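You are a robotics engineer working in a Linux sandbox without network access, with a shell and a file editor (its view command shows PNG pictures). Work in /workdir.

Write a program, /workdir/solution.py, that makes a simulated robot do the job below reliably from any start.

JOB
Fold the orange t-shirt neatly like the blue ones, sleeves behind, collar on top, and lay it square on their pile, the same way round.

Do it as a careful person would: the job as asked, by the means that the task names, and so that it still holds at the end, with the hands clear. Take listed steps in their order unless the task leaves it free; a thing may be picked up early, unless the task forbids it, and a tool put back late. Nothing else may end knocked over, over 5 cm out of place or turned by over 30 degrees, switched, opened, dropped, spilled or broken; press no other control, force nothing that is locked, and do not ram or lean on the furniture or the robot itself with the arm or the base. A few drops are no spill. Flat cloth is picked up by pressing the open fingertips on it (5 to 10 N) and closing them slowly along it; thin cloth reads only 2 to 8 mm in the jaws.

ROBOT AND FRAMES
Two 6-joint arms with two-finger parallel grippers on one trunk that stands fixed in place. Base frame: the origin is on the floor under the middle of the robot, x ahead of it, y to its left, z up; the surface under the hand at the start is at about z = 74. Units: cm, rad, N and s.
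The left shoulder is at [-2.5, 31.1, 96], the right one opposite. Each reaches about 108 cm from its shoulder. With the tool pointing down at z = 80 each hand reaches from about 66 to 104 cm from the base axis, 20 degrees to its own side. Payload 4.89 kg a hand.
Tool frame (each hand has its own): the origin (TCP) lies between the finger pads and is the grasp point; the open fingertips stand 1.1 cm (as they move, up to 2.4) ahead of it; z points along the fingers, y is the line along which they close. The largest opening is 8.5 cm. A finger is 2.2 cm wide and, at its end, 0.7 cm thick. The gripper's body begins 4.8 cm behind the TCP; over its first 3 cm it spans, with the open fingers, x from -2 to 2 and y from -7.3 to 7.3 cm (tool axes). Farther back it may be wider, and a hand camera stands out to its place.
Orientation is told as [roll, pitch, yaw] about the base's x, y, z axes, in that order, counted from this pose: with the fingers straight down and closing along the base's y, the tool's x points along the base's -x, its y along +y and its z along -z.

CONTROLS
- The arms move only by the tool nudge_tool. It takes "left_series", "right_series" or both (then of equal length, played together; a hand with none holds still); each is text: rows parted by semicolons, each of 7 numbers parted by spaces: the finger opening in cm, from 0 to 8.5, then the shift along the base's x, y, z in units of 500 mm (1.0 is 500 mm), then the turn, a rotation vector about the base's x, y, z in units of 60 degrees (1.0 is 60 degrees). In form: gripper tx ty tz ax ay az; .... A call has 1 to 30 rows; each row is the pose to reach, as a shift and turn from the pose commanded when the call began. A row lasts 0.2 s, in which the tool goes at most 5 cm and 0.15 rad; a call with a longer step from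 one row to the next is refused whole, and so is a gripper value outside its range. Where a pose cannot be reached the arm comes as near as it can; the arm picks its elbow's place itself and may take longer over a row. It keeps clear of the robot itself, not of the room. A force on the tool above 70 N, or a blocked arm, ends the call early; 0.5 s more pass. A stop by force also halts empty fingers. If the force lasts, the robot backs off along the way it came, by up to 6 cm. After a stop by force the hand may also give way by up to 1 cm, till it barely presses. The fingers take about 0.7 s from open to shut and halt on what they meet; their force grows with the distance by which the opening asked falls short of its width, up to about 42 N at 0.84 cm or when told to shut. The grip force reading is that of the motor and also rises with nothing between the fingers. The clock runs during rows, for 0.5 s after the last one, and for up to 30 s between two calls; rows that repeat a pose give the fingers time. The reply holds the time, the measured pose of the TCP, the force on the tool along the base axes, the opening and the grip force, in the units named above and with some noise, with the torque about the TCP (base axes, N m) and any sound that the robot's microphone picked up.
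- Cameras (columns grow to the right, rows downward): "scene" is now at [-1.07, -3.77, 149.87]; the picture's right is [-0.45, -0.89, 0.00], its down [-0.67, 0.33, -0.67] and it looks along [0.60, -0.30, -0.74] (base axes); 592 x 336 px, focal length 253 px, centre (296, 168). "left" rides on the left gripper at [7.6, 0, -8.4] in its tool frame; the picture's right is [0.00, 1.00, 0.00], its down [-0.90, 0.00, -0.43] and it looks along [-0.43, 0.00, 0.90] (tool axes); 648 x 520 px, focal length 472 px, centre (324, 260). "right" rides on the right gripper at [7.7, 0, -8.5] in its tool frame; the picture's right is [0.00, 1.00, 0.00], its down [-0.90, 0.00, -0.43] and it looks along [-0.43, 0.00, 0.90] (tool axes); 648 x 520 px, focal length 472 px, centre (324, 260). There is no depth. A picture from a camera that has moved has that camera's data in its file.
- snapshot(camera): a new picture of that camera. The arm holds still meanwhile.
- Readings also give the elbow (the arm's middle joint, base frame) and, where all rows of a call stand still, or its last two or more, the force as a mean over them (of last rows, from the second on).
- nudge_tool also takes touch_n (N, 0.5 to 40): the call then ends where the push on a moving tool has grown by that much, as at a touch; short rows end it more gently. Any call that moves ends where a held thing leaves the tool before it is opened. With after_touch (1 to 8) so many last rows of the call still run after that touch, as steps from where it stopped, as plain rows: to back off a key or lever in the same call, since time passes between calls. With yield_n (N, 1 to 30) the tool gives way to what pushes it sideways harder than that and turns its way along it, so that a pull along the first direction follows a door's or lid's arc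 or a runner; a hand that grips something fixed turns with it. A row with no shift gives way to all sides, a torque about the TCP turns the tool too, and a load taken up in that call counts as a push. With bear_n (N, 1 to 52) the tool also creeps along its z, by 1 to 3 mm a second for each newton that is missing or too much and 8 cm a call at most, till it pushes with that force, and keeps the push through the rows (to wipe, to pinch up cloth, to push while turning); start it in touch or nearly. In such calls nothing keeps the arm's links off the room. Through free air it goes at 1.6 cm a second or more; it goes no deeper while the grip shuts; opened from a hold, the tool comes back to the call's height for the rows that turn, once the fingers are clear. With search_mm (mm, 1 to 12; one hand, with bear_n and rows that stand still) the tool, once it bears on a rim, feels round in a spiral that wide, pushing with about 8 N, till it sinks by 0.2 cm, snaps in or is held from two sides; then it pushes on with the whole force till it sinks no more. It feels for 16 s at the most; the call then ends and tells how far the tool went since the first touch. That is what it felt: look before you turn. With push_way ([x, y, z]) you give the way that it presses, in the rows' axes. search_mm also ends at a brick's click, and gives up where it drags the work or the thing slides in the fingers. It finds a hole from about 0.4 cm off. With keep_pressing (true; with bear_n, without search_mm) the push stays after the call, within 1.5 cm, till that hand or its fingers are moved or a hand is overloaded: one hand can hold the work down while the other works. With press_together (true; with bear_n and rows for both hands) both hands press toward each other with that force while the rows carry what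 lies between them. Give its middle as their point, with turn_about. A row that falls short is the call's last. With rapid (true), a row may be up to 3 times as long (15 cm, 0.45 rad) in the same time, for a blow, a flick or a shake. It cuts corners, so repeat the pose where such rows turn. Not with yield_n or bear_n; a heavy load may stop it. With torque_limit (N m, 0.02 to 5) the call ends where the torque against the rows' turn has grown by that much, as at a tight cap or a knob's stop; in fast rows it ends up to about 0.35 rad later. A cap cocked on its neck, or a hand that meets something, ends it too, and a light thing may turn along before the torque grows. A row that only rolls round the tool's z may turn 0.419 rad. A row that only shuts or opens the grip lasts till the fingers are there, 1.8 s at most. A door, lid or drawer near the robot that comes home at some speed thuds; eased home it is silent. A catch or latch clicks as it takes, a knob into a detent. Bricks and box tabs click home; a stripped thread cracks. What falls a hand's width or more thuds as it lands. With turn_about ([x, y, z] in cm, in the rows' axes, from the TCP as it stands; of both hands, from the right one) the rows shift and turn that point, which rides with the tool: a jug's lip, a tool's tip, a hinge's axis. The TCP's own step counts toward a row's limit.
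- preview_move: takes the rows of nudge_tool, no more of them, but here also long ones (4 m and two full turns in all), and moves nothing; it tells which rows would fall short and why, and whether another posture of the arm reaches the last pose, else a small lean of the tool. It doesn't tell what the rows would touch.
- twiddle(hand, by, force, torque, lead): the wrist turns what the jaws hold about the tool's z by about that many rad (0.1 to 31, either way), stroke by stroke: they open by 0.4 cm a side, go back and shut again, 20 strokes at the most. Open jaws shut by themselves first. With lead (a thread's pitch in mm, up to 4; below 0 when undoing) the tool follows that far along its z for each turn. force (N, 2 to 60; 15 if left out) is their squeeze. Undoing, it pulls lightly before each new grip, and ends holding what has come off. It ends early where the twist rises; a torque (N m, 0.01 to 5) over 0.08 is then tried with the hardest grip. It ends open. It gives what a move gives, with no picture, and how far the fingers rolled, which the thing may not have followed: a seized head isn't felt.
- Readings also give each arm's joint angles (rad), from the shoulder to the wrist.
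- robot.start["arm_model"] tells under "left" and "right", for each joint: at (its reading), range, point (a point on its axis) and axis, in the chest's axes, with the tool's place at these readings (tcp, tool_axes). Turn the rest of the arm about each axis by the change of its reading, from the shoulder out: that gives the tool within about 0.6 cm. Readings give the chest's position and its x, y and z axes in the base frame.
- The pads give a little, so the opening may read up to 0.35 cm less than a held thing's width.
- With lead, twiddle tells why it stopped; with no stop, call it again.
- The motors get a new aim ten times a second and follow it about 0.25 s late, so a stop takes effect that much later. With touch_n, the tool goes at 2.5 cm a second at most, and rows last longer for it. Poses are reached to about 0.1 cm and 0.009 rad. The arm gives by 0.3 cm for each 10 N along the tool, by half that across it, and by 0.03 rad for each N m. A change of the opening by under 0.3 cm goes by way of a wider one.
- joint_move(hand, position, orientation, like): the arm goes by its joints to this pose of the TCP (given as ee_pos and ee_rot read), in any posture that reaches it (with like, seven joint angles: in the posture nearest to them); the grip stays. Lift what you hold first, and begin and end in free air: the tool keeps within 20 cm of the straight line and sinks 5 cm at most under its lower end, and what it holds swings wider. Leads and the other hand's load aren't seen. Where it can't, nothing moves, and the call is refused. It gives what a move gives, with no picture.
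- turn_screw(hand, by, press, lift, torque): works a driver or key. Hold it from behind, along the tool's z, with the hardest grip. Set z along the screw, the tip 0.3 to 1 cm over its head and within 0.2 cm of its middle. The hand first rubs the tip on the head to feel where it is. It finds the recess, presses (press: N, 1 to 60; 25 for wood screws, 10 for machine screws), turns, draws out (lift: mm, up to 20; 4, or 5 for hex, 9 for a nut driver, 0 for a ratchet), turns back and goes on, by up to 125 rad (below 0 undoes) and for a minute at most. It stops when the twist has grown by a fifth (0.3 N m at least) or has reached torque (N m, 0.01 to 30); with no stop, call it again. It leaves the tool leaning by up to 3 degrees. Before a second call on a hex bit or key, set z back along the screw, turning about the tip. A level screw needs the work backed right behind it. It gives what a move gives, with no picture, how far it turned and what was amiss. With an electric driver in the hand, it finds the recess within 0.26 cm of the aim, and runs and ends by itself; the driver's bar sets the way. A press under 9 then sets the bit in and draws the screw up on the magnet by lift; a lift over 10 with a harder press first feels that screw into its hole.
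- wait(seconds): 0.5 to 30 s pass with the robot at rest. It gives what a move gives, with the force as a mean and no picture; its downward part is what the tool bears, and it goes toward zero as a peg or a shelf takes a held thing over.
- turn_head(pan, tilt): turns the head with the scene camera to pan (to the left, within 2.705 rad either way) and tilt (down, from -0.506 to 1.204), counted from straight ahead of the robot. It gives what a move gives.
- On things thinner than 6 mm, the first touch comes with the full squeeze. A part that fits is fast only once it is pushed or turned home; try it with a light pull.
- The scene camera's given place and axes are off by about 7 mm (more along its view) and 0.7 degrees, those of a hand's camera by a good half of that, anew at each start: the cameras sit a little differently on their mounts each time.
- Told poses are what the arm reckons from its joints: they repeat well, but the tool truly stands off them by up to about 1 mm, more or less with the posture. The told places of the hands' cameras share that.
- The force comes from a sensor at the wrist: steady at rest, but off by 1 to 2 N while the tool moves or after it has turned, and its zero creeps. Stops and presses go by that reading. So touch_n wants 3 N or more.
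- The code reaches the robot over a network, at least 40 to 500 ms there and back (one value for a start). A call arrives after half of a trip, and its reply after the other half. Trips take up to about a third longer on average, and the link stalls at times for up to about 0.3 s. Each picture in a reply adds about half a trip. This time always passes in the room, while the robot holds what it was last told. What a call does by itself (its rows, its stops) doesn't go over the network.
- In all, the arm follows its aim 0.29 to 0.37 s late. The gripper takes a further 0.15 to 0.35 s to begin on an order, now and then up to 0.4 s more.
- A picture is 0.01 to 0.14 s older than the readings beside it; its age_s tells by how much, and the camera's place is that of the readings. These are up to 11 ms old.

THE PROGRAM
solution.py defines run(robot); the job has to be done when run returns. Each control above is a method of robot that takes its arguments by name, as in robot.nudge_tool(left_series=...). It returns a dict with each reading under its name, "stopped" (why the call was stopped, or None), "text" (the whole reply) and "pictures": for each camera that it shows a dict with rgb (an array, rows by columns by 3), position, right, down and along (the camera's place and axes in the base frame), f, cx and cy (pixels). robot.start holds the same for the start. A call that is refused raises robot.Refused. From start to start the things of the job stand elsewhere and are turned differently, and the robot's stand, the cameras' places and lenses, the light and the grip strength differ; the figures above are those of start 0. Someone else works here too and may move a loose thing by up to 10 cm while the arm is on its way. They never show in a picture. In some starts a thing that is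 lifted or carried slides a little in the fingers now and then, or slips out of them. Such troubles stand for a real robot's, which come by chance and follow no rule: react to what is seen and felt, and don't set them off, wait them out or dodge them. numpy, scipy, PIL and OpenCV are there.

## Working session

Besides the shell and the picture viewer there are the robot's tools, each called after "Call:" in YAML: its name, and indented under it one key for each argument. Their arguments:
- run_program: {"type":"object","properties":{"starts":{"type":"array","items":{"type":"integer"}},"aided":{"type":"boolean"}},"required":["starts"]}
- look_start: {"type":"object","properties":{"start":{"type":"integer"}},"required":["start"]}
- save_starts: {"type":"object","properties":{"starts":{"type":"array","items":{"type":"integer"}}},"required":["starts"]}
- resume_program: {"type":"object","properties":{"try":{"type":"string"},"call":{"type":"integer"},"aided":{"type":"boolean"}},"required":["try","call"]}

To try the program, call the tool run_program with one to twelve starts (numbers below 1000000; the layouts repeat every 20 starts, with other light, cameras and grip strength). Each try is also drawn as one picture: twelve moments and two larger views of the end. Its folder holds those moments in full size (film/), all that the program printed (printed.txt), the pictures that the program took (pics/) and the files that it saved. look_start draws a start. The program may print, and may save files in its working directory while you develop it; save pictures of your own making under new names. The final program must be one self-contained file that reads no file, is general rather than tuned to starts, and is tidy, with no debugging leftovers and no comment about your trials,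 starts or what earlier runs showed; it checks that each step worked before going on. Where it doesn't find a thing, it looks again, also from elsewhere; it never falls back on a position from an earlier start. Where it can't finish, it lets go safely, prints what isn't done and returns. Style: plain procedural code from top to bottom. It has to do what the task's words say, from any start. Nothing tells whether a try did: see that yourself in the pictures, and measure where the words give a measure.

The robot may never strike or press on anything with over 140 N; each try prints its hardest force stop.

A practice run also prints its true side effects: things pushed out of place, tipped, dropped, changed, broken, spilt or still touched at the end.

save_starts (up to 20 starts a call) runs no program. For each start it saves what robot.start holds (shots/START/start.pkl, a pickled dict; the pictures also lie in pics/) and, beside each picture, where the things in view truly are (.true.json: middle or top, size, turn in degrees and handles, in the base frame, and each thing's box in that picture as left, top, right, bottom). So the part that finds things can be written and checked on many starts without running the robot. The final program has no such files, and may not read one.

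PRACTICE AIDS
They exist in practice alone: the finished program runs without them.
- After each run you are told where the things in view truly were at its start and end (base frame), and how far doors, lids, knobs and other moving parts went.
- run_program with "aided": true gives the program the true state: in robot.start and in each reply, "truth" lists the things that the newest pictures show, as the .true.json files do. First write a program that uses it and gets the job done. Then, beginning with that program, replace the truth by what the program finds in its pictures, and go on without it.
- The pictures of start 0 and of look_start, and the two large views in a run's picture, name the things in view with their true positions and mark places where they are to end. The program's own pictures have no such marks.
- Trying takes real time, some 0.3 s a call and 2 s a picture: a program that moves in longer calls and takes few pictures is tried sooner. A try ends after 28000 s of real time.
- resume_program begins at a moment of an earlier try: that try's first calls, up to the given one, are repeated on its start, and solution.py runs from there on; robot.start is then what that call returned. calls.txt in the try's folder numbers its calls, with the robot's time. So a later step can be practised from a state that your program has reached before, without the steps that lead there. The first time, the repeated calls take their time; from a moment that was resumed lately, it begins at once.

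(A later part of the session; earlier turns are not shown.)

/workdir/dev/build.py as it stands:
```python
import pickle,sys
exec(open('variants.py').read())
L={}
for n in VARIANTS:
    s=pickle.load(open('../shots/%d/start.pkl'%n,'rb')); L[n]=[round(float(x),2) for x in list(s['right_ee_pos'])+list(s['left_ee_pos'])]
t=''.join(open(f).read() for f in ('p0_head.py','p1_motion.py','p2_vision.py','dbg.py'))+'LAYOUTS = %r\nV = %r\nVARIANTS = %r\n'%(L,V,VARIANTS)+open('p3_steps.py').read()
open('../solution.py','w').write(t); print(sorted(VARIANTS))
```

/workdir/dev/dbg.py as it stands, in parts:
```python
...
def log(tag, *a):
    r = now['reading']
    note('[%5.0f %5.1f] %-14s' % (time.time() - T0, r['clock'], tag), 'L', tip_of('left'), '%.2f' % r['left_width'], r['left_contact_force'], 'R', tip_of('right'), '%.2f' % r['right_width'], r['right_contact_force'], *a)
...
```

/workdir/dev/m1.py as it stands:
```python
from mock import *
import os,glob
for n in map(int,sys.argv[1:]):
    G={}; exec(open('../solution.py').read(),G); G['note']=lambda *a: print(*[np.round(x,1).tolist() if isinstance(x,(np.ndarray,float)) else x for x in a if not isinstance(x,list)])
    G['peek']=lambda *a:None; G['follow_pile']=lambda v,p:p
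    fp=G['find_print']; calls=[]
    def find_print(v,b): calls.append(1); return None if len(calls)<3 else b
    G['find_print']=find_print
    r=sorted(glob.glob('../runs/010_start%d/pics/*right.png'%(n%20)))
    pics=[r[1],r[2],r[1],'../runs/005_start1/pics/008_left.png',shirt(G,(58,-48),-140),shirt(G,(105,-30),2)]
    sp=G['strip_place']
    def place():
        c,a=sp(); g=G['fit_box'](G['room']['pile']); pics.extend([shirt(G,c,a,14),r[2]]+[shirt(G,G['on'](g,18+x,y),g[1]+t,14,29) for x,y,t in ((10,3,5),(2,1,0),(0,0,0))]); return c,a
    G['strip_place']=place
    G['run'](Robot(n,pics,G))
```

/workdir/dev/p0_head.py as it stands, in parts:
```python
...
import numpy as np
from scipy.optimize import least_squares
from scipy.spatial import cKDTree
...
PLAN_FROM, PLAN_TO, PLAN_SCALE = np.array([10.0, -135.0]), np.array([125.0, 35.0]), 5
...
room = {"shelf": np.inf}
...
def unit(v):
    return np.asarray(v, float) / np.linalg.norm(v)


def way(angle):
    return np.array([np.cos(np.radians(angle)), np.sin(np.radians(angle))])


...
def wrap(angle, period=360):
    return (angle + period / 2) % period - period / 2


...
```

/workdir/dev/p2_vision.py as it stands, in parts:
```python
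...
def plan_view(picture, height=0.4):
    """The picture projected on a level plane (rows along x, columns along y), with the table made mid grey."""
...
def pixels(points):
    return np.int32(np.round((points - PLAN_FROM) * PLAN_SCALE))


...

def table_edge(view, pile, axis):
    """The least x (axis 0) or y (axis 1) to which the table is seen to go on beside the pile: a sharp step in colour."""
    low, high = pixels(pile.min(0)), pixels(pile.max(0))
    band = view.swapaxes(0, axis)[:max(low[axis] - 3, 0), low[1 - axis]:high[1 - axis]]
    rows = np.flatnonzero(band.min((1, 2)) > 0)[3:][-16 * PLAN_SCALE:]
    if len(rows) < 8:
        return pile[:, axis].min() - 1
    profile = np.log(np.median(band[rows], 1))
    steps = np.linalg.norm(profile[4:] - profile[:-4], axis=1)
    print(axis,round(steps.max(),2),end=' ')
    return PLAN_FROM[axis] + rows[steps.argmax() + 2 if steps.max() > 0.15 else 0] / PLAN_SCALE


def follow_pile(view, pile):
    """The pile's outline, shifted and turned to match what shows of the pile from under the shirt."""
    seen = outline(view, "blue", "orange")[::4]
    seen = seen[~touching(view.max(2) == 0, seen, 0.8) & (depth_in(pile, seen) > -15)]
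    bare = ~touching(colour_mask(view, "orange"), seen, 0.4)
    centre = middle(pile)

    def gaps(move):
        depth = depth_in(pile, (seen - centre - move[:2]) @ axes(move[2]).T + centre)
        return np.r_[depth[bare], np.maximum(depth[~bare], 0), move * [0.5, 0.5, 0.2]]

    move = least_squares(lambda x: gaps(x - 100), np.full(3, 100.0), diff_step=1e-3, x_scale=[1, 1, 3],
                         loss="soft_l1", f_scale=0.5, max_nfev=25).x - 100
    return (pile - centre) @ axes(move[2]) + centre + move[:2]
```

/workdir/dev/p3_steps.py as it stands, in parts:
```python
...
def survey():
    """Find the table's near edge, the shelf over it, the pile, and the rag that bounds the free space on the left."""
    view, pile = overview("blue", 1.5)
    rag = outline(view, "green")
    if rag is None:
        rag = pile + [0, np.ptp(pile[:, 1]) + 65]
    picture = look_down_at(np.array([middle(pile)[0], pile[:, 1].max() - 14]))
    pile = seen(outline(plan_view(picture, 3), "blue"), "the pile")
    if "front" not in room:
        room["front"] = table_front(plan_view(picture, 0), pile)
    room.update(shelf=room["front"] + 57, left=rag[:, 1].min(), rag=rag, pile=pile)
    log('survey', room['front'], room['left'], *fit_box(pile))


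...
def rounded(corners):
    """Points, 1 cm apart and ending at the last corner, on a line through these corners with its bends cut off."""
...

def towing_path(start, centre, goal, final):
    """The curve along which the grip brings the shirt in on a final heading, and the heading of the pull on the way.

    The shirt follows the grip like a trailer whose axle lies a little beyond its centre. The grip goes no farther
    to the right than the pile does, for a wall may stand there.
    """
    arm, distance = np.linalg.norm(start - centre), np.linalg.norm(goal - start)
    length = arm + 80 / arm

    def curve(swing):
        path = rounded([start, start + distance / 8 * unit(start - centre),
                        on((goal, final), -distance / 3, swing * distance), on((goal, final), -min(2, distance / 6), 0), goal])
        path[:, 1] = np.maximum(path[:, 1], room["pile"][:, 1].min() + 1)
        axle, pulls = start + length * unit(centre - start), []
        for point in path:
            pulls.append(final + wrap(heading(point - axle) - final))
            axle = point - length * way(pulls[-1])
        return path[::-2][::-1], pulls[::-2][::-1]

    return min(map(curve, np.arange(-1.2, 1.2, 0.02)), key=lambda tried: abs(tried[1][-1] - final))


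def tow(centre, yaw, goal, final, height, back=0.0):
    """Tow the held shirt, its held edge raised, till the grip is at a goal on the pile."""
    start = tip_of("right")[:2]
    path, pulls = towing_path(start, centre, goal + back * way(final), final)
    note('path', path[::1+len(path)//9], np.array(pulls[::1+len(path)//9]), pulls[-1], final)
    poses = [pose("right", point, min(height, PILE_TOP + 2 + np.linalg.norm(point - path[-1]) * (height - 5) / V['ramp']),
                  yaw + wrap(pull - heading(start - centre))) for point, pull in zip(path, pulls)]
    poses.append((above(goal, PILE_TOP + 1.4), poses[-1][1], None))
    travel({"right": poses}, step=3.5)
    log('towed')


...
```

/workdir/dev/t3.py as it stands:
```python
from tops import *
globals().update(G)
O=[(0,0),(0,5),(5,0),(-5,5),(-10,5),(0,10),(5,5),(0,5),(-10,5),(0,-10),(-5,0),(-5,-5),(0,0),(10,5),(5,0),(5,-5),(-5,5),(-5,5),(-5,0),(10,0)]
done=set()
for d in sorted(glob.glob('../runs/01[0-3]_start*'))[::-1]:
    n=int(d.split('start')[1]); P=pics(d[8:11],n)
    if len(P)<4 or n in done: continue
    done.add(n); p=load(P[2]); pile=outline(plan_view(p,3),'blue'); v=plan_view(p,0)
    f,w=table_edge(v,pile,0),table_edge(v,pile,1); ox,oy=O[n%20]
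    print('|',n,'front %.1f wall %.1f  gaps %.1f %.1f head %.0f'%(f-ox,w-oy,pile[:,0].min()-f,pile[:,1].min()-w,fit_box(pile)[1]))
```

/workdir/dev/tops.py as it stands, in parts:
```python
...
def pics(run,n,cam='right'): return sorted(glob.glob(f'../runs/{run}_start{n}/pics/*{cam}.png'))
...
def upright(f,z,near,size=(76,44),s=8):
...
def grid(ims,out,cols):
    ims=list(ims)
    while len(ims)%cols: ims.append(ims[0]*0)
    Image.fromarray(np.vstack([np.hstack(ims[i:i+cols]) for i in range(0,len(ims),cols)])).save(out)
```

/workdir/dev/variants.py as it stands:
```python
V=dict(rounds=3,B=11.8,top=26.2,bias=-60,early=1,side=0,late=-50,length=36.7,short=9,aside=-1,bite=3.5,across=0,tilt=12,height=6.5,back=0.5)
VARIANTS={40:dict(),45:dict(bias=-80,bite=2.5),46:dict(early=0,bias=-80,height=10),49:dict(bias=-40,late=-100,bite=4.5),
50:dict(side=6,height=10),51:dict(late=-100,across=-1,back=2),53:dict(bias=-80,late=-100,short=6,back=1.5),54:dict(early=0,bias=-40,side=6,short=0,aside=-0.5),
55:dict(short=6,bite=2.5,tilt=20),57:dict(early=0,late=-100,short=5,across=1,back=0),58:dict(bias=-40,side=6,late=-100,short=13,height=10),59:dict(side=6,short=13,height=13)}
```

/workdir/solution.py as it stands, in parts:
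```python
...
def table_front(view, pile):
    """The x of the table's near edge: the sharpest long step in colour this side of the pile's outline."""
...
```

```bash
cd /workdir/dev; python3 - <<'E'
s=open('p2_vision.py').read()
old=s[s.index('def table_edge('):s.index('def follow_pile(')]
new='''def table_edge(view, pile, axis, nearest, widest, contrast):
    """The least x (axis 0) or y (axis 1) to which the table goes on in a band beside the pile: a step in colour."""
    low, high = pixels(pile.min(0) - nearest), pixels(pile.max(0))
    band = view.swapaxes(0, axis)[:max(low[axis], 0), max(low[1 - axis], 0):high[1 - axis]]
    rows = np.flatnonzero((band[..., 0] > 0).mean(1) > 0.9)[3:][-widest * PLAN_SCALE:]
    if len(rows) < 8:
        return pile[:, axis].min() - 2 * nearest
    profile = np.log(np.median(band[rows], 1) + 1)
    steps = np.linalg.norm(profile[4:] - profile[:-4], axis=1)
    return PLAN_FROM[axis] + rows[steps.argmax() + 2 if steps.max() > contrast else 0] / PLAN_SCALE


'''
open('p2_vision.py','w').write(s.replace(old,new))
s=open('p3_steps.py').read()
s=s.replace('''        room["front"] = table_front(plan_view(picture, 0), pile)
''','''        table = plan_view(picture, 0)
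        room.update(front=table_edge(table, pile, 0, 0.6, 6, 0), wall=table_edge(table, pile, 1, 3.5, 13, 0.4))
''').replace("log('survey', room['front'],","log('survey', room['front'], room['wall'],")
old=s[s.index('def towing_path('):s.index('def tow(')]
new='''def towing_path(start, centre, goal, final):
    """A short curve along which the grip brings the shirt in on a final heading, and the pull's heading on the way.

    The shirt follows the grip like a trailer whose axle lies a little beyond its centre.
    """
    arm, distance = np.linalg.norm(start - centre), np.linalg.norm(goal - start)
    length = arm + 80 / arm

    def curve(bends):
        path = rounded([start, bends[:2], bends[2:], goal - min(2, distance / 6) * way(final), goal])
        path[:-1, 1] = np.maximum(path[:-1, 1], room["wall"] + 7)
        axle, pulls = complex(*(start + length * unit(centre - start))), []
        for point in path @ [1, 1j]:
            pulls.append((point - axle) / abs(point - axle))
            axle = point - length * pulls[-1]
        return path, final + wrap(np.angle(pulls, deg=True) - final)

    def cost(bends):
        legs = np.diff([start, bends[:2], bends[2:], goal], axis=0)
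        return (curve(bends)[1][-1] - final) ** 2 + np.linalg.norm(legs, axis=1).sum()

    guess = np.r_[(2 * start + goal) / 3, (start + 2 * goal) / 3]
    best = minimize(cost, guess, method="Nelder-Mead",
                    options={"initial_simplex": guess + distance / 3 * np.eye(5, 4), "xatol": 0.2, "fatol": 0.1})
    return [part[::-2][::-1] for part in curve(best.x)]


'''
s=s.replace(old,new); open('p3_steps.py','w').write(s)
s=open('p0_head.py').read().replace('import least_squares','import least_squares, minimize'); open('p0_head.py','w').write(s)
s=open('m1.py').read().replace("r=sorted(glob.glob('../runs/010_start%d/pics/*right.png'%(n%20)))","r=max((sorted(glob.glob('../runs/%s_start%d/pics/*right.png'%k)) for k in (('010',n%20),('012',n%20),('013',n%20+20))),key=len)")
open('m1.py','w').write(s)
E
sed -i 's/table_edge(v,pile,0),table_edge(v,pile,1)/table_edge(v,pile,0,.6,6,0),table_edge(v,pile,1,3.5,13,.4)/' t3.py; python3 t3.py | awk '{printf "%s %s %s; ",$2,$4,$6}'; python3 build.py; time python3 m1.py 40 49 59 45 50 57 54| grep -E "REACH|path|Error|File|survey|trouble|^[0-9]" | cut -c1-260
```

```text
39 30.4 -112.4; 37 30.4 -114.2; 35 30.6 -115.8; 34 31.0 -114.8; 33 30.4 -112.2; 30 31.0 -113.0; 20 30.4 -114.4; 8 30.6 -115.0; 7 30.0 -114.8; 4 31.4 -114.8; 3 30.8 -114.2; 2 30.4 -113.4; 19 29.8 -112.0; 16 30.6 -115.6; 12 30.6 -115.0; 10 31.0 -113.0; 1 31.8 -115.0; 0 31.4 -114.8; 6 30.8 -113.6; 5 31.2 -112.0; [40, 45, 46, 49, 50, 51, 53, 54, 55, 57, 58, 59]
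40 {}
[    0   6.2] survey         L [40.0, 24.0, 106.0] 8.50 R [50.5, -87.0, 118.0] 8.50 30.4 -114.4 -2.6 [52.1, -89.6] 8.9 35.7 27.6
path [[65.1, -56.4], [67.6, -66.1], [70.0, -75.8], [71.8, -85.6], [71.4, -95.6], [65.8, -103.5], [56.3, -105.0], [46.9, -103.6]] [-87.3, -83.5, -81.0, -80.6, -84.6, -97.8, -118.5, -137.2] -137.2 -137.7
path [[47.2, -90.5], [46.0, -92.1], [44.7, -93.6], [43.1, -94.7], [41.1, -94.9], [39.3, -94.2], [38.8, -92.3], [37.1, -91.9]] [-164.2, -160.8, -158.0, -156.9, -158.5, -162.3, -168.1, -170.1] -170.1 -171.1
path [[39.7, -90.9], [38.6, -92.4], [37.1, -91.9]] [-168.6, -165.1, -167.6] -167.6 -171.2
49 {'bias': -40, 'late': -100, 'bite': 4.5}
[    0   6.6] survey         L [40.0, 24.0, 106.0] 8.50 R [51.0, -91.6, 118.0] 8.50 33.8 -123.8 -12.4 [53.9, -99.4] -15.5 35.1 27.1
path [[67.6, -66.7], [73.3, -77.3], [79.0, -87.8], [82.9, -99.1], [81.1, -110.7], [71.6, -116.8], [59.8, -116.6], [49.0, -111.4]] [-74.8, -69.8, -66.7, -68.5, -80.3, -103.1, -128.0, -153.3] -161.1 -162.1
path [[49.4, -98.7], [47.8, -99.9], [46.0, -100.8], [44.1, -101.1], [42.3, -100.3], [41.2, -98.7], [41.8, -96.8], [40.5, -95.7]] [173.2, 177.0, 180.0, 180.8, 178.4, 173.8, 167.8, 165.5] 165.5 164.5
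path [[43.2, -95.3], [41.8, -96.6], [40.5, -95.7]] [166.0, 170.6, 168.5] 168.5 164.5
59 {'side': 6, 'short': 13, 'height': 13}
[    0   6.4] survey         L [40.0, 24.0, 106.0] 8.50 R [59.4, -79.2, 118.0] 8.50 40.4 -112.4 -3.4 [62.8, -80.8] 4.6 35.9 27.8
path [[73.9, -56.3], [78.1, -65.4], [82.3, -74.5], [85.7, -83.9], [86.1, -93.8], [79.6, -101.0], [70.2, -99.6], [62.3, -93.6]] [-77.5, -73.4, -70.7, -70.6, -76.6, -93.5, -116.5, -139.8] -141.5 -142.1
path [[57.8, -81.3], [56.5, -82.8], [55.1, -84.2], [53.3, -85.2], [51.4, -85.3], [49.6, -84.5], [49.2, -82.6], [47.5, -82.1]] [-168.9, -165.6, -162.8, -161.6, -163.0, -166.7, -172.5, -174.5] -174.5 -175.4
path [[50.3, -80.4], [49.3, -82.1], [47.5, -82.1]] [-175.6, -171.1, -172.1] -172.1 -175.5
45 {'bias': -80, 'bite': 2.5}
[    0   5.8] survey         L [40.0, 24.0, 106.0] 8.50 R [50.6, -66.4, 118.0] 8.50 31.2 -102.0 6.4 [53.7, -69.6] -10.3 35.4 27.4
path [[65.4, -47.2], [67.6, -56.9], [69.8, -66.7], [71.2, -76.6], [69.9, -86.4], [62.6, -92.7], [53.4, -90.5], [47.3, -82.6]] [-90.9, -86.4, -83.4, -83.0, -88.1, -104.1, -126.6, -150.1] -156.3 -156.9
path [[48.1, -68.6], [46.4, -69.6], [44.7, -70.6], [42.8, -71.2], [40.8, -70.8], [39.3, -69.6], [39.3, -67.7], [37.8, -66.7]] [175.5, 178.7, 181.6, 182.9, 181.7, 178.2, 172.7, 170.7] 170.7 169.7
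path [[39.6, -67.2], [37.8, -66.7]] [173.5, 172.8] 172.8 169.7
50 {'side': 6, 'height': 10}
[    0   5.8] survey         L [40.0, 24.0, 106.0] 8.50 R [44.7, -78.0, 118.0] 8.50 26.0 -113.0 -4.0 [46.9, -80.8] -10.1 35.5 27.4
path [[65.1, -58.0], [65.7, -68.0], [66.4, -78.0], [65.9, -88.0], [62.4, -97.2], [53.8, -101.7], [45.1, -97.7], [37.5, -92.3]] [-87.5, -87.1, -86.9, -89.0, -96.3, -113.5, -136.4, -156.2] -156.2 -156.7
path [[42.1, -80.1], [40.4, -81.2], [38.7, -82.2], [36.8, -82.7], [34.9, -82.3], [33.4, -81.0], [33.5, -79.0], [32.0, -78.1]] [176.7, 180.1, 183.0, 184.0, 182.4, 178.6, 172.8, 170.8] 170.8 169.8
path [[35.1, -77.3], [33.7, -78.7], [32.0, -78.1]] [170.0, 174.5, 173.4] 173.4 169.9
57 {'early': 0, 'late': -100, 'short': 5, 'across': 1, 'back': 0}
[    0   5.8] survey         L [40.0, 24.0, 106.0] 8.50 R [45.3, -76.2, 118.0] 8.50 25.4 -109.2 2.4 [48.0, -79.2] -9.3 35.6 27.6
path [[65.0, -49.2], [65.1, -59.2], [65.2, -69.2], [64.8, -79.2], [62.5, -88.9], [56.1, -96.2], [46.5, -96.8], [38.3, -91.1]] [-91.5, -90.8, -90.3, -91.1, -95.2, -107.1, -127.1, -149.9] -155.3 -155.9
path [[49.4, -68.1], [43.3, -73.3], [37.2, -78.5], [30.0, -81.8], [23.9, -77.5], [25.6, -70.8], [33.3, -68.5]] [125.2, 148.4, 168.6, 179.5, 168.4, 147.1, 126.7] 118.5 117.9
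path [[43.8, -66.6], [49.4, -68.8], [51.7, -73.4], [47.7, -77.9], [42.3, -79.9], [38.6, -75.6], [36.7, -69.9]] [117.5, 104.4, 100.1, 114.9, 130.8, 130.5, 124.9] 122.5 121.1
54 {'early': 0, 'bias': -40, 'side': 6, 'short': 0, 'aside': -0.5}
[    0   6.4] survey         L [40.0, 24.0, 106.0] 8.50 R [53.4, -82.4, 118.0] 8.50 36.0 -114.8 -2.4 [55.9, -83.5] 4.4 36.5 28.2
path [[69.7, -55.7], [68.9, -63.6], [68.0, -71.6], [66.9, -79.5], [64.9, -87.3], [61.1, -94.2], [54.6, -98.7], [46.7, -98.8], [39.0, -98.4]] [-81.7, -85.7, -88.5, -91.1, -94.9, -101.4, -113.2, -129.0, -141.7] -141.7 -142.2
path [[50.8, -84.1], [49.4, -85.6], [48.0, -86.9], [46.2, -87.8], [44.2, -87.9], [42.4, -87.1], [42.0, -85.2], [40.3, -84.7]] [-168.5, -165.3, -162.7, -161.7, -163.3, -167.0, -172.7, -174.6] -174.6 -175.6
path [[43.6, -84.0], [43.4, -86.0], [42.1, -87.3], [40.7, -86.3], [40.3, -84.7]] [-172.7, -167.1, -164.5, -168.3, -173.1] -173.1 -175.6
real	0m10.007s
user	0m7.984s
sys	0m1.222s
```

```bash
cd /workdir/dev; sed -i 's/short=5,across=1,back=0/short=6,back=0,tilt=0/; s/aside=-1,/aside=-0.5,/' variants.py; python3 build.py; python3 m1.py 57 51 | grep -E "REACH|Error|File|trouble|path" | cut -c1-200
```

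```text
[40, 45, 46, 49, 50, 51, 53, 54, 55, 57, 58, 59]
path [[65.0, -49.4], [65.4, -59.4], [65.8, -69.4], [65.6, -79.4], [63.5, -89.1], [57.0, -96.3], [47.4, -96.7], [39.3, -90.8]] [-91.4, -90.2, -89.4, -90.1, -94.3, -106.6, -126.9, -149.8] -155.3 -155.9
path [[43.2, -78.6], [41.6, -79.8], [39.9, -80.9], [38.0, -81.5], [36.1, -81.1], [34.6, -79.8], [34.9, -77.9], [33.5, -76.9]] [177.6, 181.0, 183.9, 185.2, 183.7, 179.7, 174.0, 171.7] 171.7 170.7
path [[35.4, -76.6], [33.5, -76.9]] [173.1, 174.4] 174.4 170.7
Traceback (most recent call last):
  File "/workdir/dev/m1.py", line 10, in <module>
    pics=[r[1],r[2],r[1],'../runs/005_start1/pics/008_left.png',shirt(G,(58,-48),-140),shirt(G,(105,-30),2)]
          ~^^^
IndexError: list index out of range
```

Call:
run_program:
  starts: [40,45,46,49,50,51,53,54,55,57,58,59]
  aided: true

```text
start 40: the program ran to its end; ended at 173 s after 54 calls; force stops 0; side effects: none; picture: runs/015_start40/film.png
truly, at the start (base frame, cm): orange t-shirt middle [54.3, -30.1, 78.4], its own corners (two of the hem, then the upper outer ends) [[44.9, -29.7, 74.4], [55.6, -28.4, 74.2], [44.6, -41.8, 75.2], [48.3, -23.3, 74.1]], the middle of its top edge [64.9, -34.8, 74.4], 12% lying open; green rag middle [67.7, 2.6, 76.1], its own corners [[68.2, 8.7, 74.2], [59.5, 5.1, 74.2], [75.1, 4.7, 76.4], [77.9, 3.9, 74.1]], 24% lying open
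truly, at the end (base frame, cm): orange t-shirt middle [50.3, -90.1, 79.3], its own corners (two of the hem, then the upper outer ends) [[60.2, -89.2, 79.5], [59.7, -99.0, 79.4], [55.3, -84.7, 80.5], [54.0, -97.1, 78.9]], the middle of its top edge [68.8, -93.1, 78.1], 27% lying open; rusty roadside barrier middle [65.5, 31.3, 75.2], turned -86.0 degrees; folded blue t-shirt middle [51.2, -90.0, 76.9], turned -87.0 degrees

start 45: the program ran to its end; ended at 199 s after 60 calls; force stops 0; side effects: none; picture: runs/015_start45/film.png
truly, at the start (base frame, cm): orange t-shirt middle [54.7, -27.7, 78.4], its own corners (two of the hem, then the upper outer ends) [[45.3, -27.3, 74.4], [56.0, -26.0, 74.2], [45.0, -39.4, 75.2], [48.7, -20.9, 74.1]], the middle of its top edge [65.3, -32.4, 74.4], 12% lying open; folded blue t-shirt middle [53.6, -69.4, 76.9], turned -100.0 degrees; folded blue t-shirt middle [55.1, -69.2, 74.9], turned -102.0 degrees; green rag middle [67.7, 12.6, 76.1], its own corners [[68.1, 18.7, 74.2], [59.5, 15.1, 74.2], [75.1, 14.7, 76.4], [77.9, 13.9, 74.1]], 24% lying open
truly, at the end (base frame, cm): orange t-shirt middle [53.7, -72.1, 79.3], its own corners (two of the hem, then the upper outer ends) [[68.9, -70.0, 78.1], [64.2, -77.5, 78.9], [59.2, -68.6, 78.8], [56.2, -75.2, 79.7]], the middle of its top edge [72.9, -77.8, 79.1], 28% lying open; folded blue t-shirt middle [53.5, -69.6, 76.9], turned -101.0 degrees; green rag middle [68.1, 13.1, 76.1], its own corners [[68.8, 20.4, 74.4], [60.3, 15.3, 74.2], [76.2, 14.3, 76.3], [78.1, 14.3, 74.1]], 25% lying open

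start 46: the program ran to its end; ended at 149 s after 45 calls; force stops 0; side effects: work tee is still touched; picture: runs/015_start46/film.png
truly, at the start (base frame, cm): orange t-shirt middle [57.8, -27.4, 78.4], its own corners (two of the hem, then the upper outer ends) [[48.5, -25.7, 74.4], [59.3, -25.8, 74.2], [46.6, -37.7, 75.2], [52.8, -19.8, 74.1]], the middle of its top edge [67.6, -33.4, 74.4], 12% lying open; green rag middle [72.7, 7.6, 76.1], its own corners [[73.1, 13.7, 74.2], [64.5, 10.1, 74.2], [80.1, 9.7, 76.4], [82.9, 8.9, 74.1]], 24% lying open
truly, at the end (base frame, cm): orange t-shirt middle [61.2, -52.7, 76.1], its own corners (two of the hem, then the upper outer ends) [[63.1, -51.8, 74.2], [65.0, -58.9, 74.1], [64.4, -47.8, 77.0], [71.1, -54.7, 74.5]], the middle of its top edge [78.5, -43.8, 74.3], 24% lying open; folded blue t-shirt middle [59.0, -81.5, 76.9], turned -101.0 degrees; folded blue t-shirt middle [60.5, -81.2, 74.9], turned -104.0 degrees

start 49: the program ran to its end; ended at 142 s after 45 calls; force stops 0; side effects: work tee is still touched; picture: runs/015_start49/film.png
truly, at the start (base frame, cm): orange t-shirt middle [56.2, -40.0, 78.4], its own corners (two of the hem, then the upper outer ends) [[47.0, -38.2, 74.4], [57.8, -38.4, 74.2], [45.0, -50.2, 75.2], [51.3, -32.3, 74.1]], the middle of its top edge [66.0, -46.1, 74.4], 12% lying open; green rag middle [67.7, -7.4, 76.1], its own corners [[68.2, -1.3, 74.2], [59.5, -4.9, 74.2], [75.2, -5.3, 76.4], [77.9, -6.1, 74.1]], 24% lying open; rusty roadside barrier middle [65.5, 21.3, 75.2], turned -86.0 degrees
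truly, at the end (base frame, cm): orange t-shirt middle [58.1, -52.9, 76.2], its own corners (two of the hem, then the upper outer ends) [[54.0, -44.4, 75.7], [65.6, -56.7, 74.2], [53.4, -45.6, 75.7], [65.3, -47.2, 74.6]], the middle of its top edge [66.1, -34.1, 74.2], 28% lying open; folded blue t-shirt middle [55.1, -99.6, 74.9], turned -107.0 degrees; folded blue t-shirt middle [53.6, -100.2, 76.9], turned -105.0 degrees

start 50: the program ran to its end; ended at 180 s after 60 calls; force stops 0; side effects: none; picture: runs/015_start50/film.png
truly, at the start (base frame, cm): orange t-shirt middle [53.4, -35.3, 78.4], its own corners (two of the hem, then the upper outer ends) [[44.0, -34.5, 74.5], [54.8, -33.6, 74.2], [43.3, -46.6, 75.2], [47.6, -28.2, 74.1]], the middle of its top edge [63.8, -40.4, 74.4], 12% lying open; green rag middle [62.7, 2.6, 76.1], its own corners [[63.2, 8.7, 74.2], [54.5, 5.1, 74.2], [70.1, 4.7, 76.4], [72.9, 3.9, 74.1]], 24% lying open; folded blue t-shirt middle [47.0, -80.5, 76.9], turned -100.0 degrees
truly, at the end (base frame, cm): orange t-shirt middle [43.9, -81.5, 79.6], its own corners (two of the hem, then the upper outer ends) [[54.1, -82.4, 78.5], [50.2, -93.7, 79.2], [49.2, -81.5, 79.7], [48.5, -89.6, 79.4]], the middle of its top edge [60.1, -89.2, 78.1], 24% lying open; rusty roadside barrier middle [60.5, 31.3, 75.2], turned -86.0 degrees; folded blue t-shirt middle [45.2, -81.6, 76.9], turned -114.0 degrees

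start 51: the program ran to its end; ended at 170 s after 54 calls; force stops 0; side effects: none; picture: runs/015_start51/film.png
truly, at the start (base frame, cm): orange t-shirt middle [53.6, -43.1, 78.4], its own corners (two of the hem, then the upper outer ends) [[44.1, -43.5, 74.4], [54.7, -41.2, 74.2], [45.0, -55.6, 75.2], [47.0, -36.8, 74.1]], the middle of its top edge [64.5, -46.8, 74.4], 12% lying open; green rag middle [62.7, -2.4, 76.1], its own corners [[63.2, 3.7, 74.2], [54.5, 0.1, 74.2], [70.2, -0.3, 76.4], [72.9, -1.1, 74.1]], 24% lying open; rusty roadside barrier middle [60.5, 26.3, 75.2], turned -86.0 degrees
truly, at the end (base frame, cm): orange t-shirt middle [42.4, -89.7, 79.6], its own corners (two of the hem, then the upper outer ends) [[54.1, -92.7, 78.3], [49.3, -99.8, 78.9], [47.0, -84.9, 80.0], [44.6, -97.9, 80.7]], the middle of its top edge [57.8, -96.3, 78.1], 24% lying open; rusty roadside barrier middle [60.5, 26.3, 75.2], turned -86.0 degrees; folded blue t-shirt middle [45.4, -89.6, 76.9], turned -92.0 degrees

start 53: the program ran to its end; ended at 186 s after 54 calls; force stops 0; side effects: none; picture: runs/015_start53/film.png
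truly, at the start (base frame, cm): orange t-shirt middle [61.6, -23.8, 78.4], its own corners (two of the hem, then the upper outer ends) [[52.6, -20.9, 74.4], [63.3, -22.5, 74.2], [49.2, -32.5, 75.2], [57.6, -15.6, 74.1]], the middle of its top edge [70.6, -31.1, 74.4], 12% lying open; green rag middle [77.7, 7.6, 76.1], its own corners [[78.2, 13.6, 74.2], [69.5, 10.1, 74.2], [85.2, 9.7, 76.4], [87.9, 8.8, 74.1]], 24% lying open; folded blue t-shirt middle [61.2, -76.5, 76.9], turned -93.0 degrees; folded blue t-shirt middle [62.9, -76.6, 74.9], turned -96.0 degrees
truly, at the end (base frame, cm): orange t-shirt middle [58.7, -76.6, 79.4], its own corners (two of the hem, then the upper outer ends) [[73.5, -76.9, 79.1], [69.0, -84.4, 78.8], [65.3, -74.6, 78.9], [62.1, -83.8, 80.3]], the middle of its top edge [72.9, -86.3, 78.1], 25% lying open; folded blue t-shirt middle [59.3, -78.4, 76.9], turned -108.0 degrees

start 54: the program ran to its end; ended at 198 s after 60 calls; force stops 0; side effects: none; picture: runs/015_start54/film.png
truly, at the start (base frame, cm): orange t-shirt middle [60.5, -29.4, 78.4], its own corners (two of the hem, then the upper outer ends) [[51.1, -28.8, 74.4], [61.9, -27.7, 74.2], [50.6, -40.9, 75.2], [54.7, -22.4, 74.1]], the middle of its top edge [71.0, -34.3, 74.4], 12% lying open; green rag middle [72.7, 2.6, 76.1], its own corners [[73.2, 8.7, 74.2], [64.5, 5.1, 74.2], [80.1, 4.7, 76.4], [82.9, 3.9, 74.1]], 24% lying open; folded blue t-shirt middle [56.5, -83.9, 76.9], turned -85.0 degrees; folded blue t-shirt middle [58.0, -82.8, 74.9], turned -87.0 degrees
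truly, at the end (base frame, cm): orange t-shirt middle [57.5, -85.7, 79.3], its own corners (two of the hem, then the upper outer ends) [[70.0, -83.6, 77.8], [67.8, -85.2, 78.5], [57.6, -84.3, 80.2], [62.2, -88.8, 79.9]], the middle of its top edge [74.3, -84.6, 75.9], 28% lying open; folded blue t-shirt middle [51.5, -89.6, 76.9], turned -108.0 degrees

start 55: the program ran to its end; ended at 137 s after 45 calls; force stops 0; side effects: work tee is still touched; picture: runs/015_start55/film.png
truly, at the start (base frame, cm): orange t-shirt middle [58.3, -43.0, 78.4], its own corners (two of the hem, then the upper outer ends) [[48.9, -41.9, 74.4], [59.7, -41.3, 74.2], [47.8, -54.0, 75.2], [52.7, -35.8, 74.1]], the middle of its top edge [68.5, -48.4, 74.4], 12% lying open; green rag middle [72.7, -2.4, 76.1], its own corners [[73.2, 3.7, 74.2], [64.5, 0.1, 74.2], [80.2, -0.3, 76.4], [82.9, -1.1, 74.1]], 24% lying open
truly, at the end (base frame, cm): orange t-shirt middle [58.0, -54.6, 76.1], its own corners (two of the hem, then the upper outer ends) [[60.9, -48.4, 75.2], [63.6, -58.6, 74.1], [59.0, -50.2, 75.7], [65.1, -52.5, 75.0]], the middle of its top edge [72.4, -41.7, 74.5], 25% lying open; folded blue t-shirt middle [57.9, -89.8, 76.9], turned -94.0 degrees; folded blue t-shirt middle [59.5, -90.0, 74.9], turned -97.0 degrees

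start 57: the program ran to its end; ended at 199 s after 60 calls; force stops 0; side effects: none; picture: runs/015_start57/film.png
truly, at the start (base frame, cm): orange t-shirt middle [47.4, -27.0, 78.4], its own corners (two of the hem, then the upper outer ends) [[38.0, -26.1, 74.4], [48.8, -25.3, 74.2], [37.2, -38.2, 75.2], [41.7, -19.9, 74.1]], the middle of its top edge [57.7, -32.2, 74.4], 12% lying open; green rag middle [62.7, 7.6, 76.1], its own corners [[63.1, 13.7, 74.2], [54.5, 10.1, 74.2], [70.1, 9.7, 76.4], [72.9, 8.9, 74.1]], 24% lying open; folded blue t-shirt middle [48.5, -79.7, 76.9], turned -99.0 degrees
truly, at the end (base frame, cm): orange t-shirt middle [47.0, -80.1, 79.3], its own corners (two of the hem, then the upper outer ends) [[57.9, -79.7, 78.4], [55.5, -92.1, 79.0], [54.8, -77.5, 79.2], [50.3, -88.1, 79.2]], the middle of its top edge [63.1, -89.8, 78.1], 27% lying open; rusty roadside barrier middle [60.5, 36.3, 75.2], turned -86.0 degrees; green rag middle [62.9, 7.7, 75.9], its own corners [[63.2, 14.0, 74.1], [54.3, 10.1, 74.3], [71.9, 9.2, 76.4], [73.1, 9.8, 74.1]], 25% lying open; folded blue t-shirt middle [47.2, -80.7, 76.9], turned -108.0 degrees

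start 58: the program ran to its end; ended at 66 s after 23 calls; force stops 0; side effects: work tee is still touched; picture: runs/015_start58/film.png
truly, at the start (base frame, cm): orange t-shirt middle [51.5, -38.4, 78.4], its own corners (two of the hem, then the upper outer ends) [[42.0, -38.0, 74.4], [52.8, -36.7, 74.2], [41.8, -50.1, 75.2], [45.5, -31.6, 74.1]], the middle of its top edge [62.1, -43.1, 74.4], 12% lying open; green rag middle [62.7, 2.6, 76.1], its own corners [[63.2, 8.7, 74.2], [54.5, 5.1, 74.2], [70.1, 4.7, 76.4], [72.9, 3.9, 74.1]], 24% lying open
truly, at the end (base frame, cm): orange t-shirt middle [37.1, -18.5, 102.2], its own corners (two of the hem, then the upper outer ends) [[39.1, -7.4, 74.7], [48.0, -25.5, 74.2], [34.6, -25.1, 91.3], [31.0, -15.9, 116.5]], the middle of its top edge [34.0, -23.6, 129.7], 11% lying open

start 59: the program ran to its end; ended at 142 s after 45 calls; force stops 0; side effects: work tee is still touched; picture: runs/015_start59/film.png
truly, at the start (base frame, cm): orange t-shirt middle [60.7, -33.5, 78.4], its own corners (two of the hem, then the upper outer ends) [[51.4, -31.8, 74.4], [62.2, -31.9, 74.2], [49.5, -43.8, 75.2], [55.7, -25.9, 74.1]], the middle of its top edge [70.5, -39.6, 74.4], 12% lying open; folded blue t-shirt middle [63.2, -80.6, 76.9], turned -85.0 degrees; folded blue t-shirt middle [64.7, -79.5, 74.9], turned -87.0 degrees; green rag middle [77.7, 2.6, 76.1], its own corners [[78.2, 8.6, 74.2], [69.5, 5.1, 74.2], [85.2, 4.7, 76.4], [87.9, 3.8, 74.1]], 24% lying open
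truly, at the end (base frame, cm): orange t-shirt middle [67.3, -52.4, 76.2], its own corners (two of the hem, then the upper outer ends) [[62.0, -47.3, 75.2], [71.5, -56.1, 74.2], [65.3, -45.7, 76.0], [74.3, -49.6, 75.3]], the middle of its top edge [76.6, -35.6, 74.2], 24% lying open; folded blue t-shirt middle [64.7, -79.5, 74.9], turned -87.0 degrees; folded blue t-shirt middle [63.2, -80.6, 76.9], turned -85.0 degrees
```

```bash
cd /workdir; cat > dev/show.py <<'E'
import sys,glob,re
run=sys.argv[1]; tags=sys.argv[2].split(','); only=sys.argv[3:]
for d in sorted(glob.glob('/workdir/runs/%s_start*'%run)):
    if only and d.split('start')[1] not in only: continue
    L=open(d+'/log.txt').read().split('\n'); print('==',d.split('start')[1],L[0])
    for l in L[1:]:
        m=re.match(r'\[ *(\d+) +([\d.]+)\] (.{14}) L (\[.*?\]) (\S+) (\[.*?\]) R (\[.*?\]) (\S+) (\[.*?\])(.*)',l)
        if m:
            t=m[3].strip()
            if t in tags: print('  ',m[2],t,m[10])
            elif t+'+' in tags: print('  ',m[2],t,m[4],m[5],m[7],m[8],m[10])
        elif re.match(r'\S*(Error|Trouble|Refused)',l) or l.split(' ')[0] in tags: print('  ',l[:250])
E
python3 dev/show.py 015 span,strip,pile,end,trouble+,tucked+
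```

```text
== 40 40 {}
   95.0 span  59.4
   110.1 strip  [60.4, -41.0] 55.3 66.5 27.0 -0.1 17.5
   113.8 pile  [52.7, -89.9] 9.3 35.7 27.5
   134.0 tucked [43.5, -45.0, 76.0] 0.75 [62.4, -58.2, 76.1] 0.63  -9.5
   156.0 pile  [51.1, -90.0] 3.0 35.7 27.5
   156.0 end  [10.9, -2.7] 8.0 34.0 25.7
   173.1 pile  [51.4, -89.9] 2.4 35.7 27.5
   173.1 end  [0.9, -0.8] -9.7 36.1 26.8
== 45 45 {'bias': -80, 'bite': 2.5}
   99.7 span  61.3
   114.9 strip  [62.3, -27.6] 48.2 66.0 27.7 -1.3 17.6
   118.6 pile  [53.0, -69.0] -10.6 35.7 27.5
   139.1 tucked [44.7, -29.5, 76.1] 0.44 [62.8, -45.8, 76.2] 0.65  -9.5
   161.6 pile  [53.0, -69.3] -12.2 35.7 27.5
   161.6 end  [7.8, -3.5] 4.5 33.7 24.3
   180.7 pile  [52.9, -69.4] -11.8 35.7 27.5
   180.7 end  [2.5, -1.8] -2.5 37.8 27.3
   198.5 pile  [53.0, -69.5] -11.3 35.7 27.5
   198.5 end  [2.1, -1.6] -4.1 37.7 27.4
== 46 46 {'early': 0, 'bias': -80, 'height': 10}
   99.5 span  62.2
   114.5 strip  [63.2, -36.4] 55.9 66.3 26.8 0.3 17.5
   118.2 pile  [58.6, -81.7] -12.1 35.7 27.6
   139.1 tucked [46.2, -40.7, 76.1] 0.68 [65.4, -53.7, 76.2] 0.72  -9.5
   <run_path>.Trouble: the right hand fell short
   148.3 trouble [45.1, -41.4, 86.0] 4.48 [51.0, -59.9, 79.3] 0.72 
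== 49 49 {'bias': -40, 'late': -100, 'bite': 4.5}
   96.6 span  61.7
   112.3 strip  [56.3, -49.9] 65.1 67.6 26.8 -1.5 17.6
   116.6 pile  [53.0, -99.3] -13.0 35.8 27.2
   136.8 tucked [40.9, -55.2, 76.0] 0.68 [61.7, -64.9, 76.2] 0.65  -8.5
   <run_path>.Trouble: the right hand fell short
   141.9 trouble [38.8, -53.5, 81.0] 4.48 [63.6, -68.2, 82.0] 0.65 
== 50 50 {'side': 6, 'height': 10}
   88.3 span  60.2
   103.1 strip  [60.3, -40.9] 53.3 65.3 28.1 1.3 17.4
   106.3 pile  [47.2, -80.9] -10.0 35.8 27.6
   124.8 tucked [42.4, -44.4, 76.1] 0.73 [61.7, -58.9, 76.3] 0.73  -9.5
   146.9 pile  [45.4, -81.7] -23.7 35.8 27.6
   146.9 end  [10.1, 0.3] 14.3 33.2 24.6
   163.8 pile  [45.4, -81.8] -24.0 35.8 27.6
   163.8 end  [1.1, -1.2] 7.2 36.2 25.9
   179.5 pile  [45.5, -81.8] -23.9 35.8 27.6
   179.5 end  [0.3, -0.9] 4.6 36.1 25.5
== 51 51 {'late': -100, 'across': -1, 'back': 2}
   92.5 span  58.8
   106.9 strip  [59.4, -44.7] 57.4 67.1 25.7 0.6 17.7
   110.5 pile  [47.8, -89.9] 5.9 35.6 27.5
   131.0 tucked [43.3, -49.3, 76.1] 0.68 [61.9, -61.1, 76.2] 0.72  -9.5
   151.0 pile  [45.7, -89.6] -2.4 35.6 27.5
   151.0 end  [12.3, -2.1] 1.0 34.5 24.5
   169.4 pile  [45.8, -89.5] -3.1 35.6 27.5
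   169.4 end  [-0.2, -0.9] -10.8 34.7 25.5
== 53 53 {'bias': -80, 'late': -100, 'short': 6, 'back': 1.5}
   104.2 span  62.5
   120.6 strip  [69.0, -32.0] 64.5 68.7 26.6 -1.0 17.3
   124.3 pile  [61.1, -75.8] -3.3 36.2 28.0
   145.5 tucked [53.5, -37.7, 76.1] 0.48 [74.0, -47.4, 76.2] 0.64  -9.5
   167.6 pile  [59.3, -77.6] -17.0 36.2 28.0
   167.6 end  [6.7, 0.1] 26.7 35.4 25.3
   185.0 pile  [59.3, -77.5] -16.8 36.2 28.0
   185.0 end  [-0.4, 0.3] 2.5 37.7 25.9
== 54 54 {'early': 0, 'bias': -40, 'side': 6, 'short': 0, 'aside': -0.5}
   97.2 span  63.1
   112.2 strip  [64.7, -39.8] 59.6 68.2 27.8 1.6 18.4
   116.1 pile  [56.5, -84.1] 4.6 36.4 28.0
   138.2 tucked [48.3, -44.2, 76.0] 0.40 [69.4, -56.6, 76.5] 0.25  -9.5
   158.7 pile  [51.5, -89.7] -19.0 36.4 28.0
   158.7 end  [4.2, 5.8] 20.7 35.4 28.5
   178.0 pile  [51.6, -89.6] -18.9 36.4 28.0
   178.0 end  [4.1, 5.6] 20.1 35.1 28.2
   197.5 pile  [51.6, -89.6] -19.0 36.4 28.0
   197.5 end  [4.1, 5.6] 20.4 35.1 28.2
== 55 55 {'short': 6, 'bite': 2.5, 'tilt': 20}
   91.5 span  61.4
   106.6 strip  [59.9, -45.7] 63.1 66.8 28.2 -1.3 17.4
   110.3 pile  [57.4, -89.4] -5.2 35.9 27.9
   129.3 tucked [42.8, -51.4, 76.0] 0.48 [64.8, -62.6, 76.3] 0.53  -9.5
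   <run_path>.Trouble: the right hand fell short
   136.8 trouble [40.0, -49.2, 85.1] 4.49 [52.0, -62.8, 79.8] 0.53 
== 57 57 {'early': 0, 'late': -100, 'short': 6, 'back': 0, 'tilt': 0}
   100.8 span  61.4
   115.8 strip  [61.5, -31.5] 51.5 67.5 26.9 -0.3 17.6
   119.8 pile  [48.0, -79.1] -8.7 35.6 27.6
   140.4 tucked [44.7, -34.0, 76.2] 0.49 [62.7, -48.4, 76.2] 0.65  -9.5
   163.4 pile  [46.8, -80.0] -17.4 35.6 27.6
   163.4 end  [5.4, -0.6] 20.4 34.2 25.4
   181.0 pile  [46.8, -80.0] -17.6 35.6 27.6
   181.0 end  [1.2, 0.4] -6.9 36.6 26.6
   198.6 pile  [46.8, -79.9] -17.4 35.6 27.6
   198.6 end  [0.9, 0.1] -7.1 36.1 27.0
== 58 58 {'bias': -40, 'side': 6, 'late': -100, 'short': 13, 'height': 10}
   <run_path>.Trouble: the right hand holds no cloth
   66.0 trouble [37.0, -18.4, 137.6] 0.24 [37.0, -50.0, 133.9] 0.00 
== 59 59 {'side': 6, 'short': 13, 'height': 13}
   93.7 span  60.8
   108.8 strip  [65.8, -40.0] 65.6 66.5 27.1 -1.8 16.7
   113.1 pile  [62.7, -80.1] 4.6 35.4 27.4
   135.0 tucked [49.6, -46.8, 76.1] 0.60 [70.9, -56.5, 76.1] 0.69  -9.5
   <run_path>.Trouble: the right hand fell short
   142.2 trouble [47.1, -45.4, 85.4] 4.53 [64.8, -59.5, 80.2] 0.69 
```

```bash
cd /workdir/dev; cat > v1.py <<'E'
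from tops import *
S=[40,45,46,49,50,51,53,54,55,57,59]
grid([upright(pics('015',n)[6],1.0,60,s=5,size=(72,36)) for n in S],'/tmp/a.png',11)
S=[40,45,50,51,53,54,57]
grid([upright(pics('015',n)[k],5.3,0,size=(56,44),s=6) for k in (8,9) for n in S],'/tmp/b.png',7)
E
python3 v1.py; for n in 46 49 55 59; do grep path ../runs/015_start$n/log.txt | cut -c1-200; tail -n 2 ../runs/015_start$n/calls.txt | cut -c1-200; done
```

```text
path [[65.6, -54.0], [70.3, -62.8], [75.0, -71.6], [79.3, -80.6], [81.3, -90.3], [77.4, -99.2], [68.5, -103.0], [59.3, -100.3], [52.3, -93.2]] [-88.6, -79.8, -73.8, -70.8, -73.7, -86.6, -107.1, -129.9
<run_path>.Trouble: the right hand fell short
44 148.3 s nudge_tool
45 148.5 s snapshot
path [[62.5, -66.3], [68.6, -76.6], [74.7, -87.0], [79.5, -97.9], [79.4, -109.7], [70.7, -117.4], [59.0, -117.0], [48.6, -111.0]] [-78.8, -71.3, -66.7, -66.8, -76.3, -98.5, -124.5, -151.5] -160.2 -161
<run_path>.Trouble: the right hand fell short
44 141.9 s nudge_tool
45 142.1 s snapshot
path [[64.9, -62.8], [67.8, -72.4], [70.7, -81.9], [73.0, -91.7], [73.1, -101.6], [67.6, -109.5], [58.1, -110.4], [50.7, -103.7]] [-79.9, -77.6, -76.1, -76.3, -80.9, -94.9, -116.4, -139.8] -150.6 -151
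<run_path>.Trouble: the right hand fell short
44 136.8 s nudge_tool
45 136.8 s snapshot
path [[71.8, -57.9], [76.6, -66.7], [81.5, -75.4], [85.3, -84.6], [85.7, -94.5], [78.8, -101.2], [69.6, -98.7], [62.1, -92.0]] [-77.7, -72.1, -68.4, -68.2, -75.0, -93.5, -116.9, -140.5] -142.3 -142.9
<run_path>.Trouble: the right hand fell short
44 142.2 s nudge_tool
45 142.3 s snapshot
```

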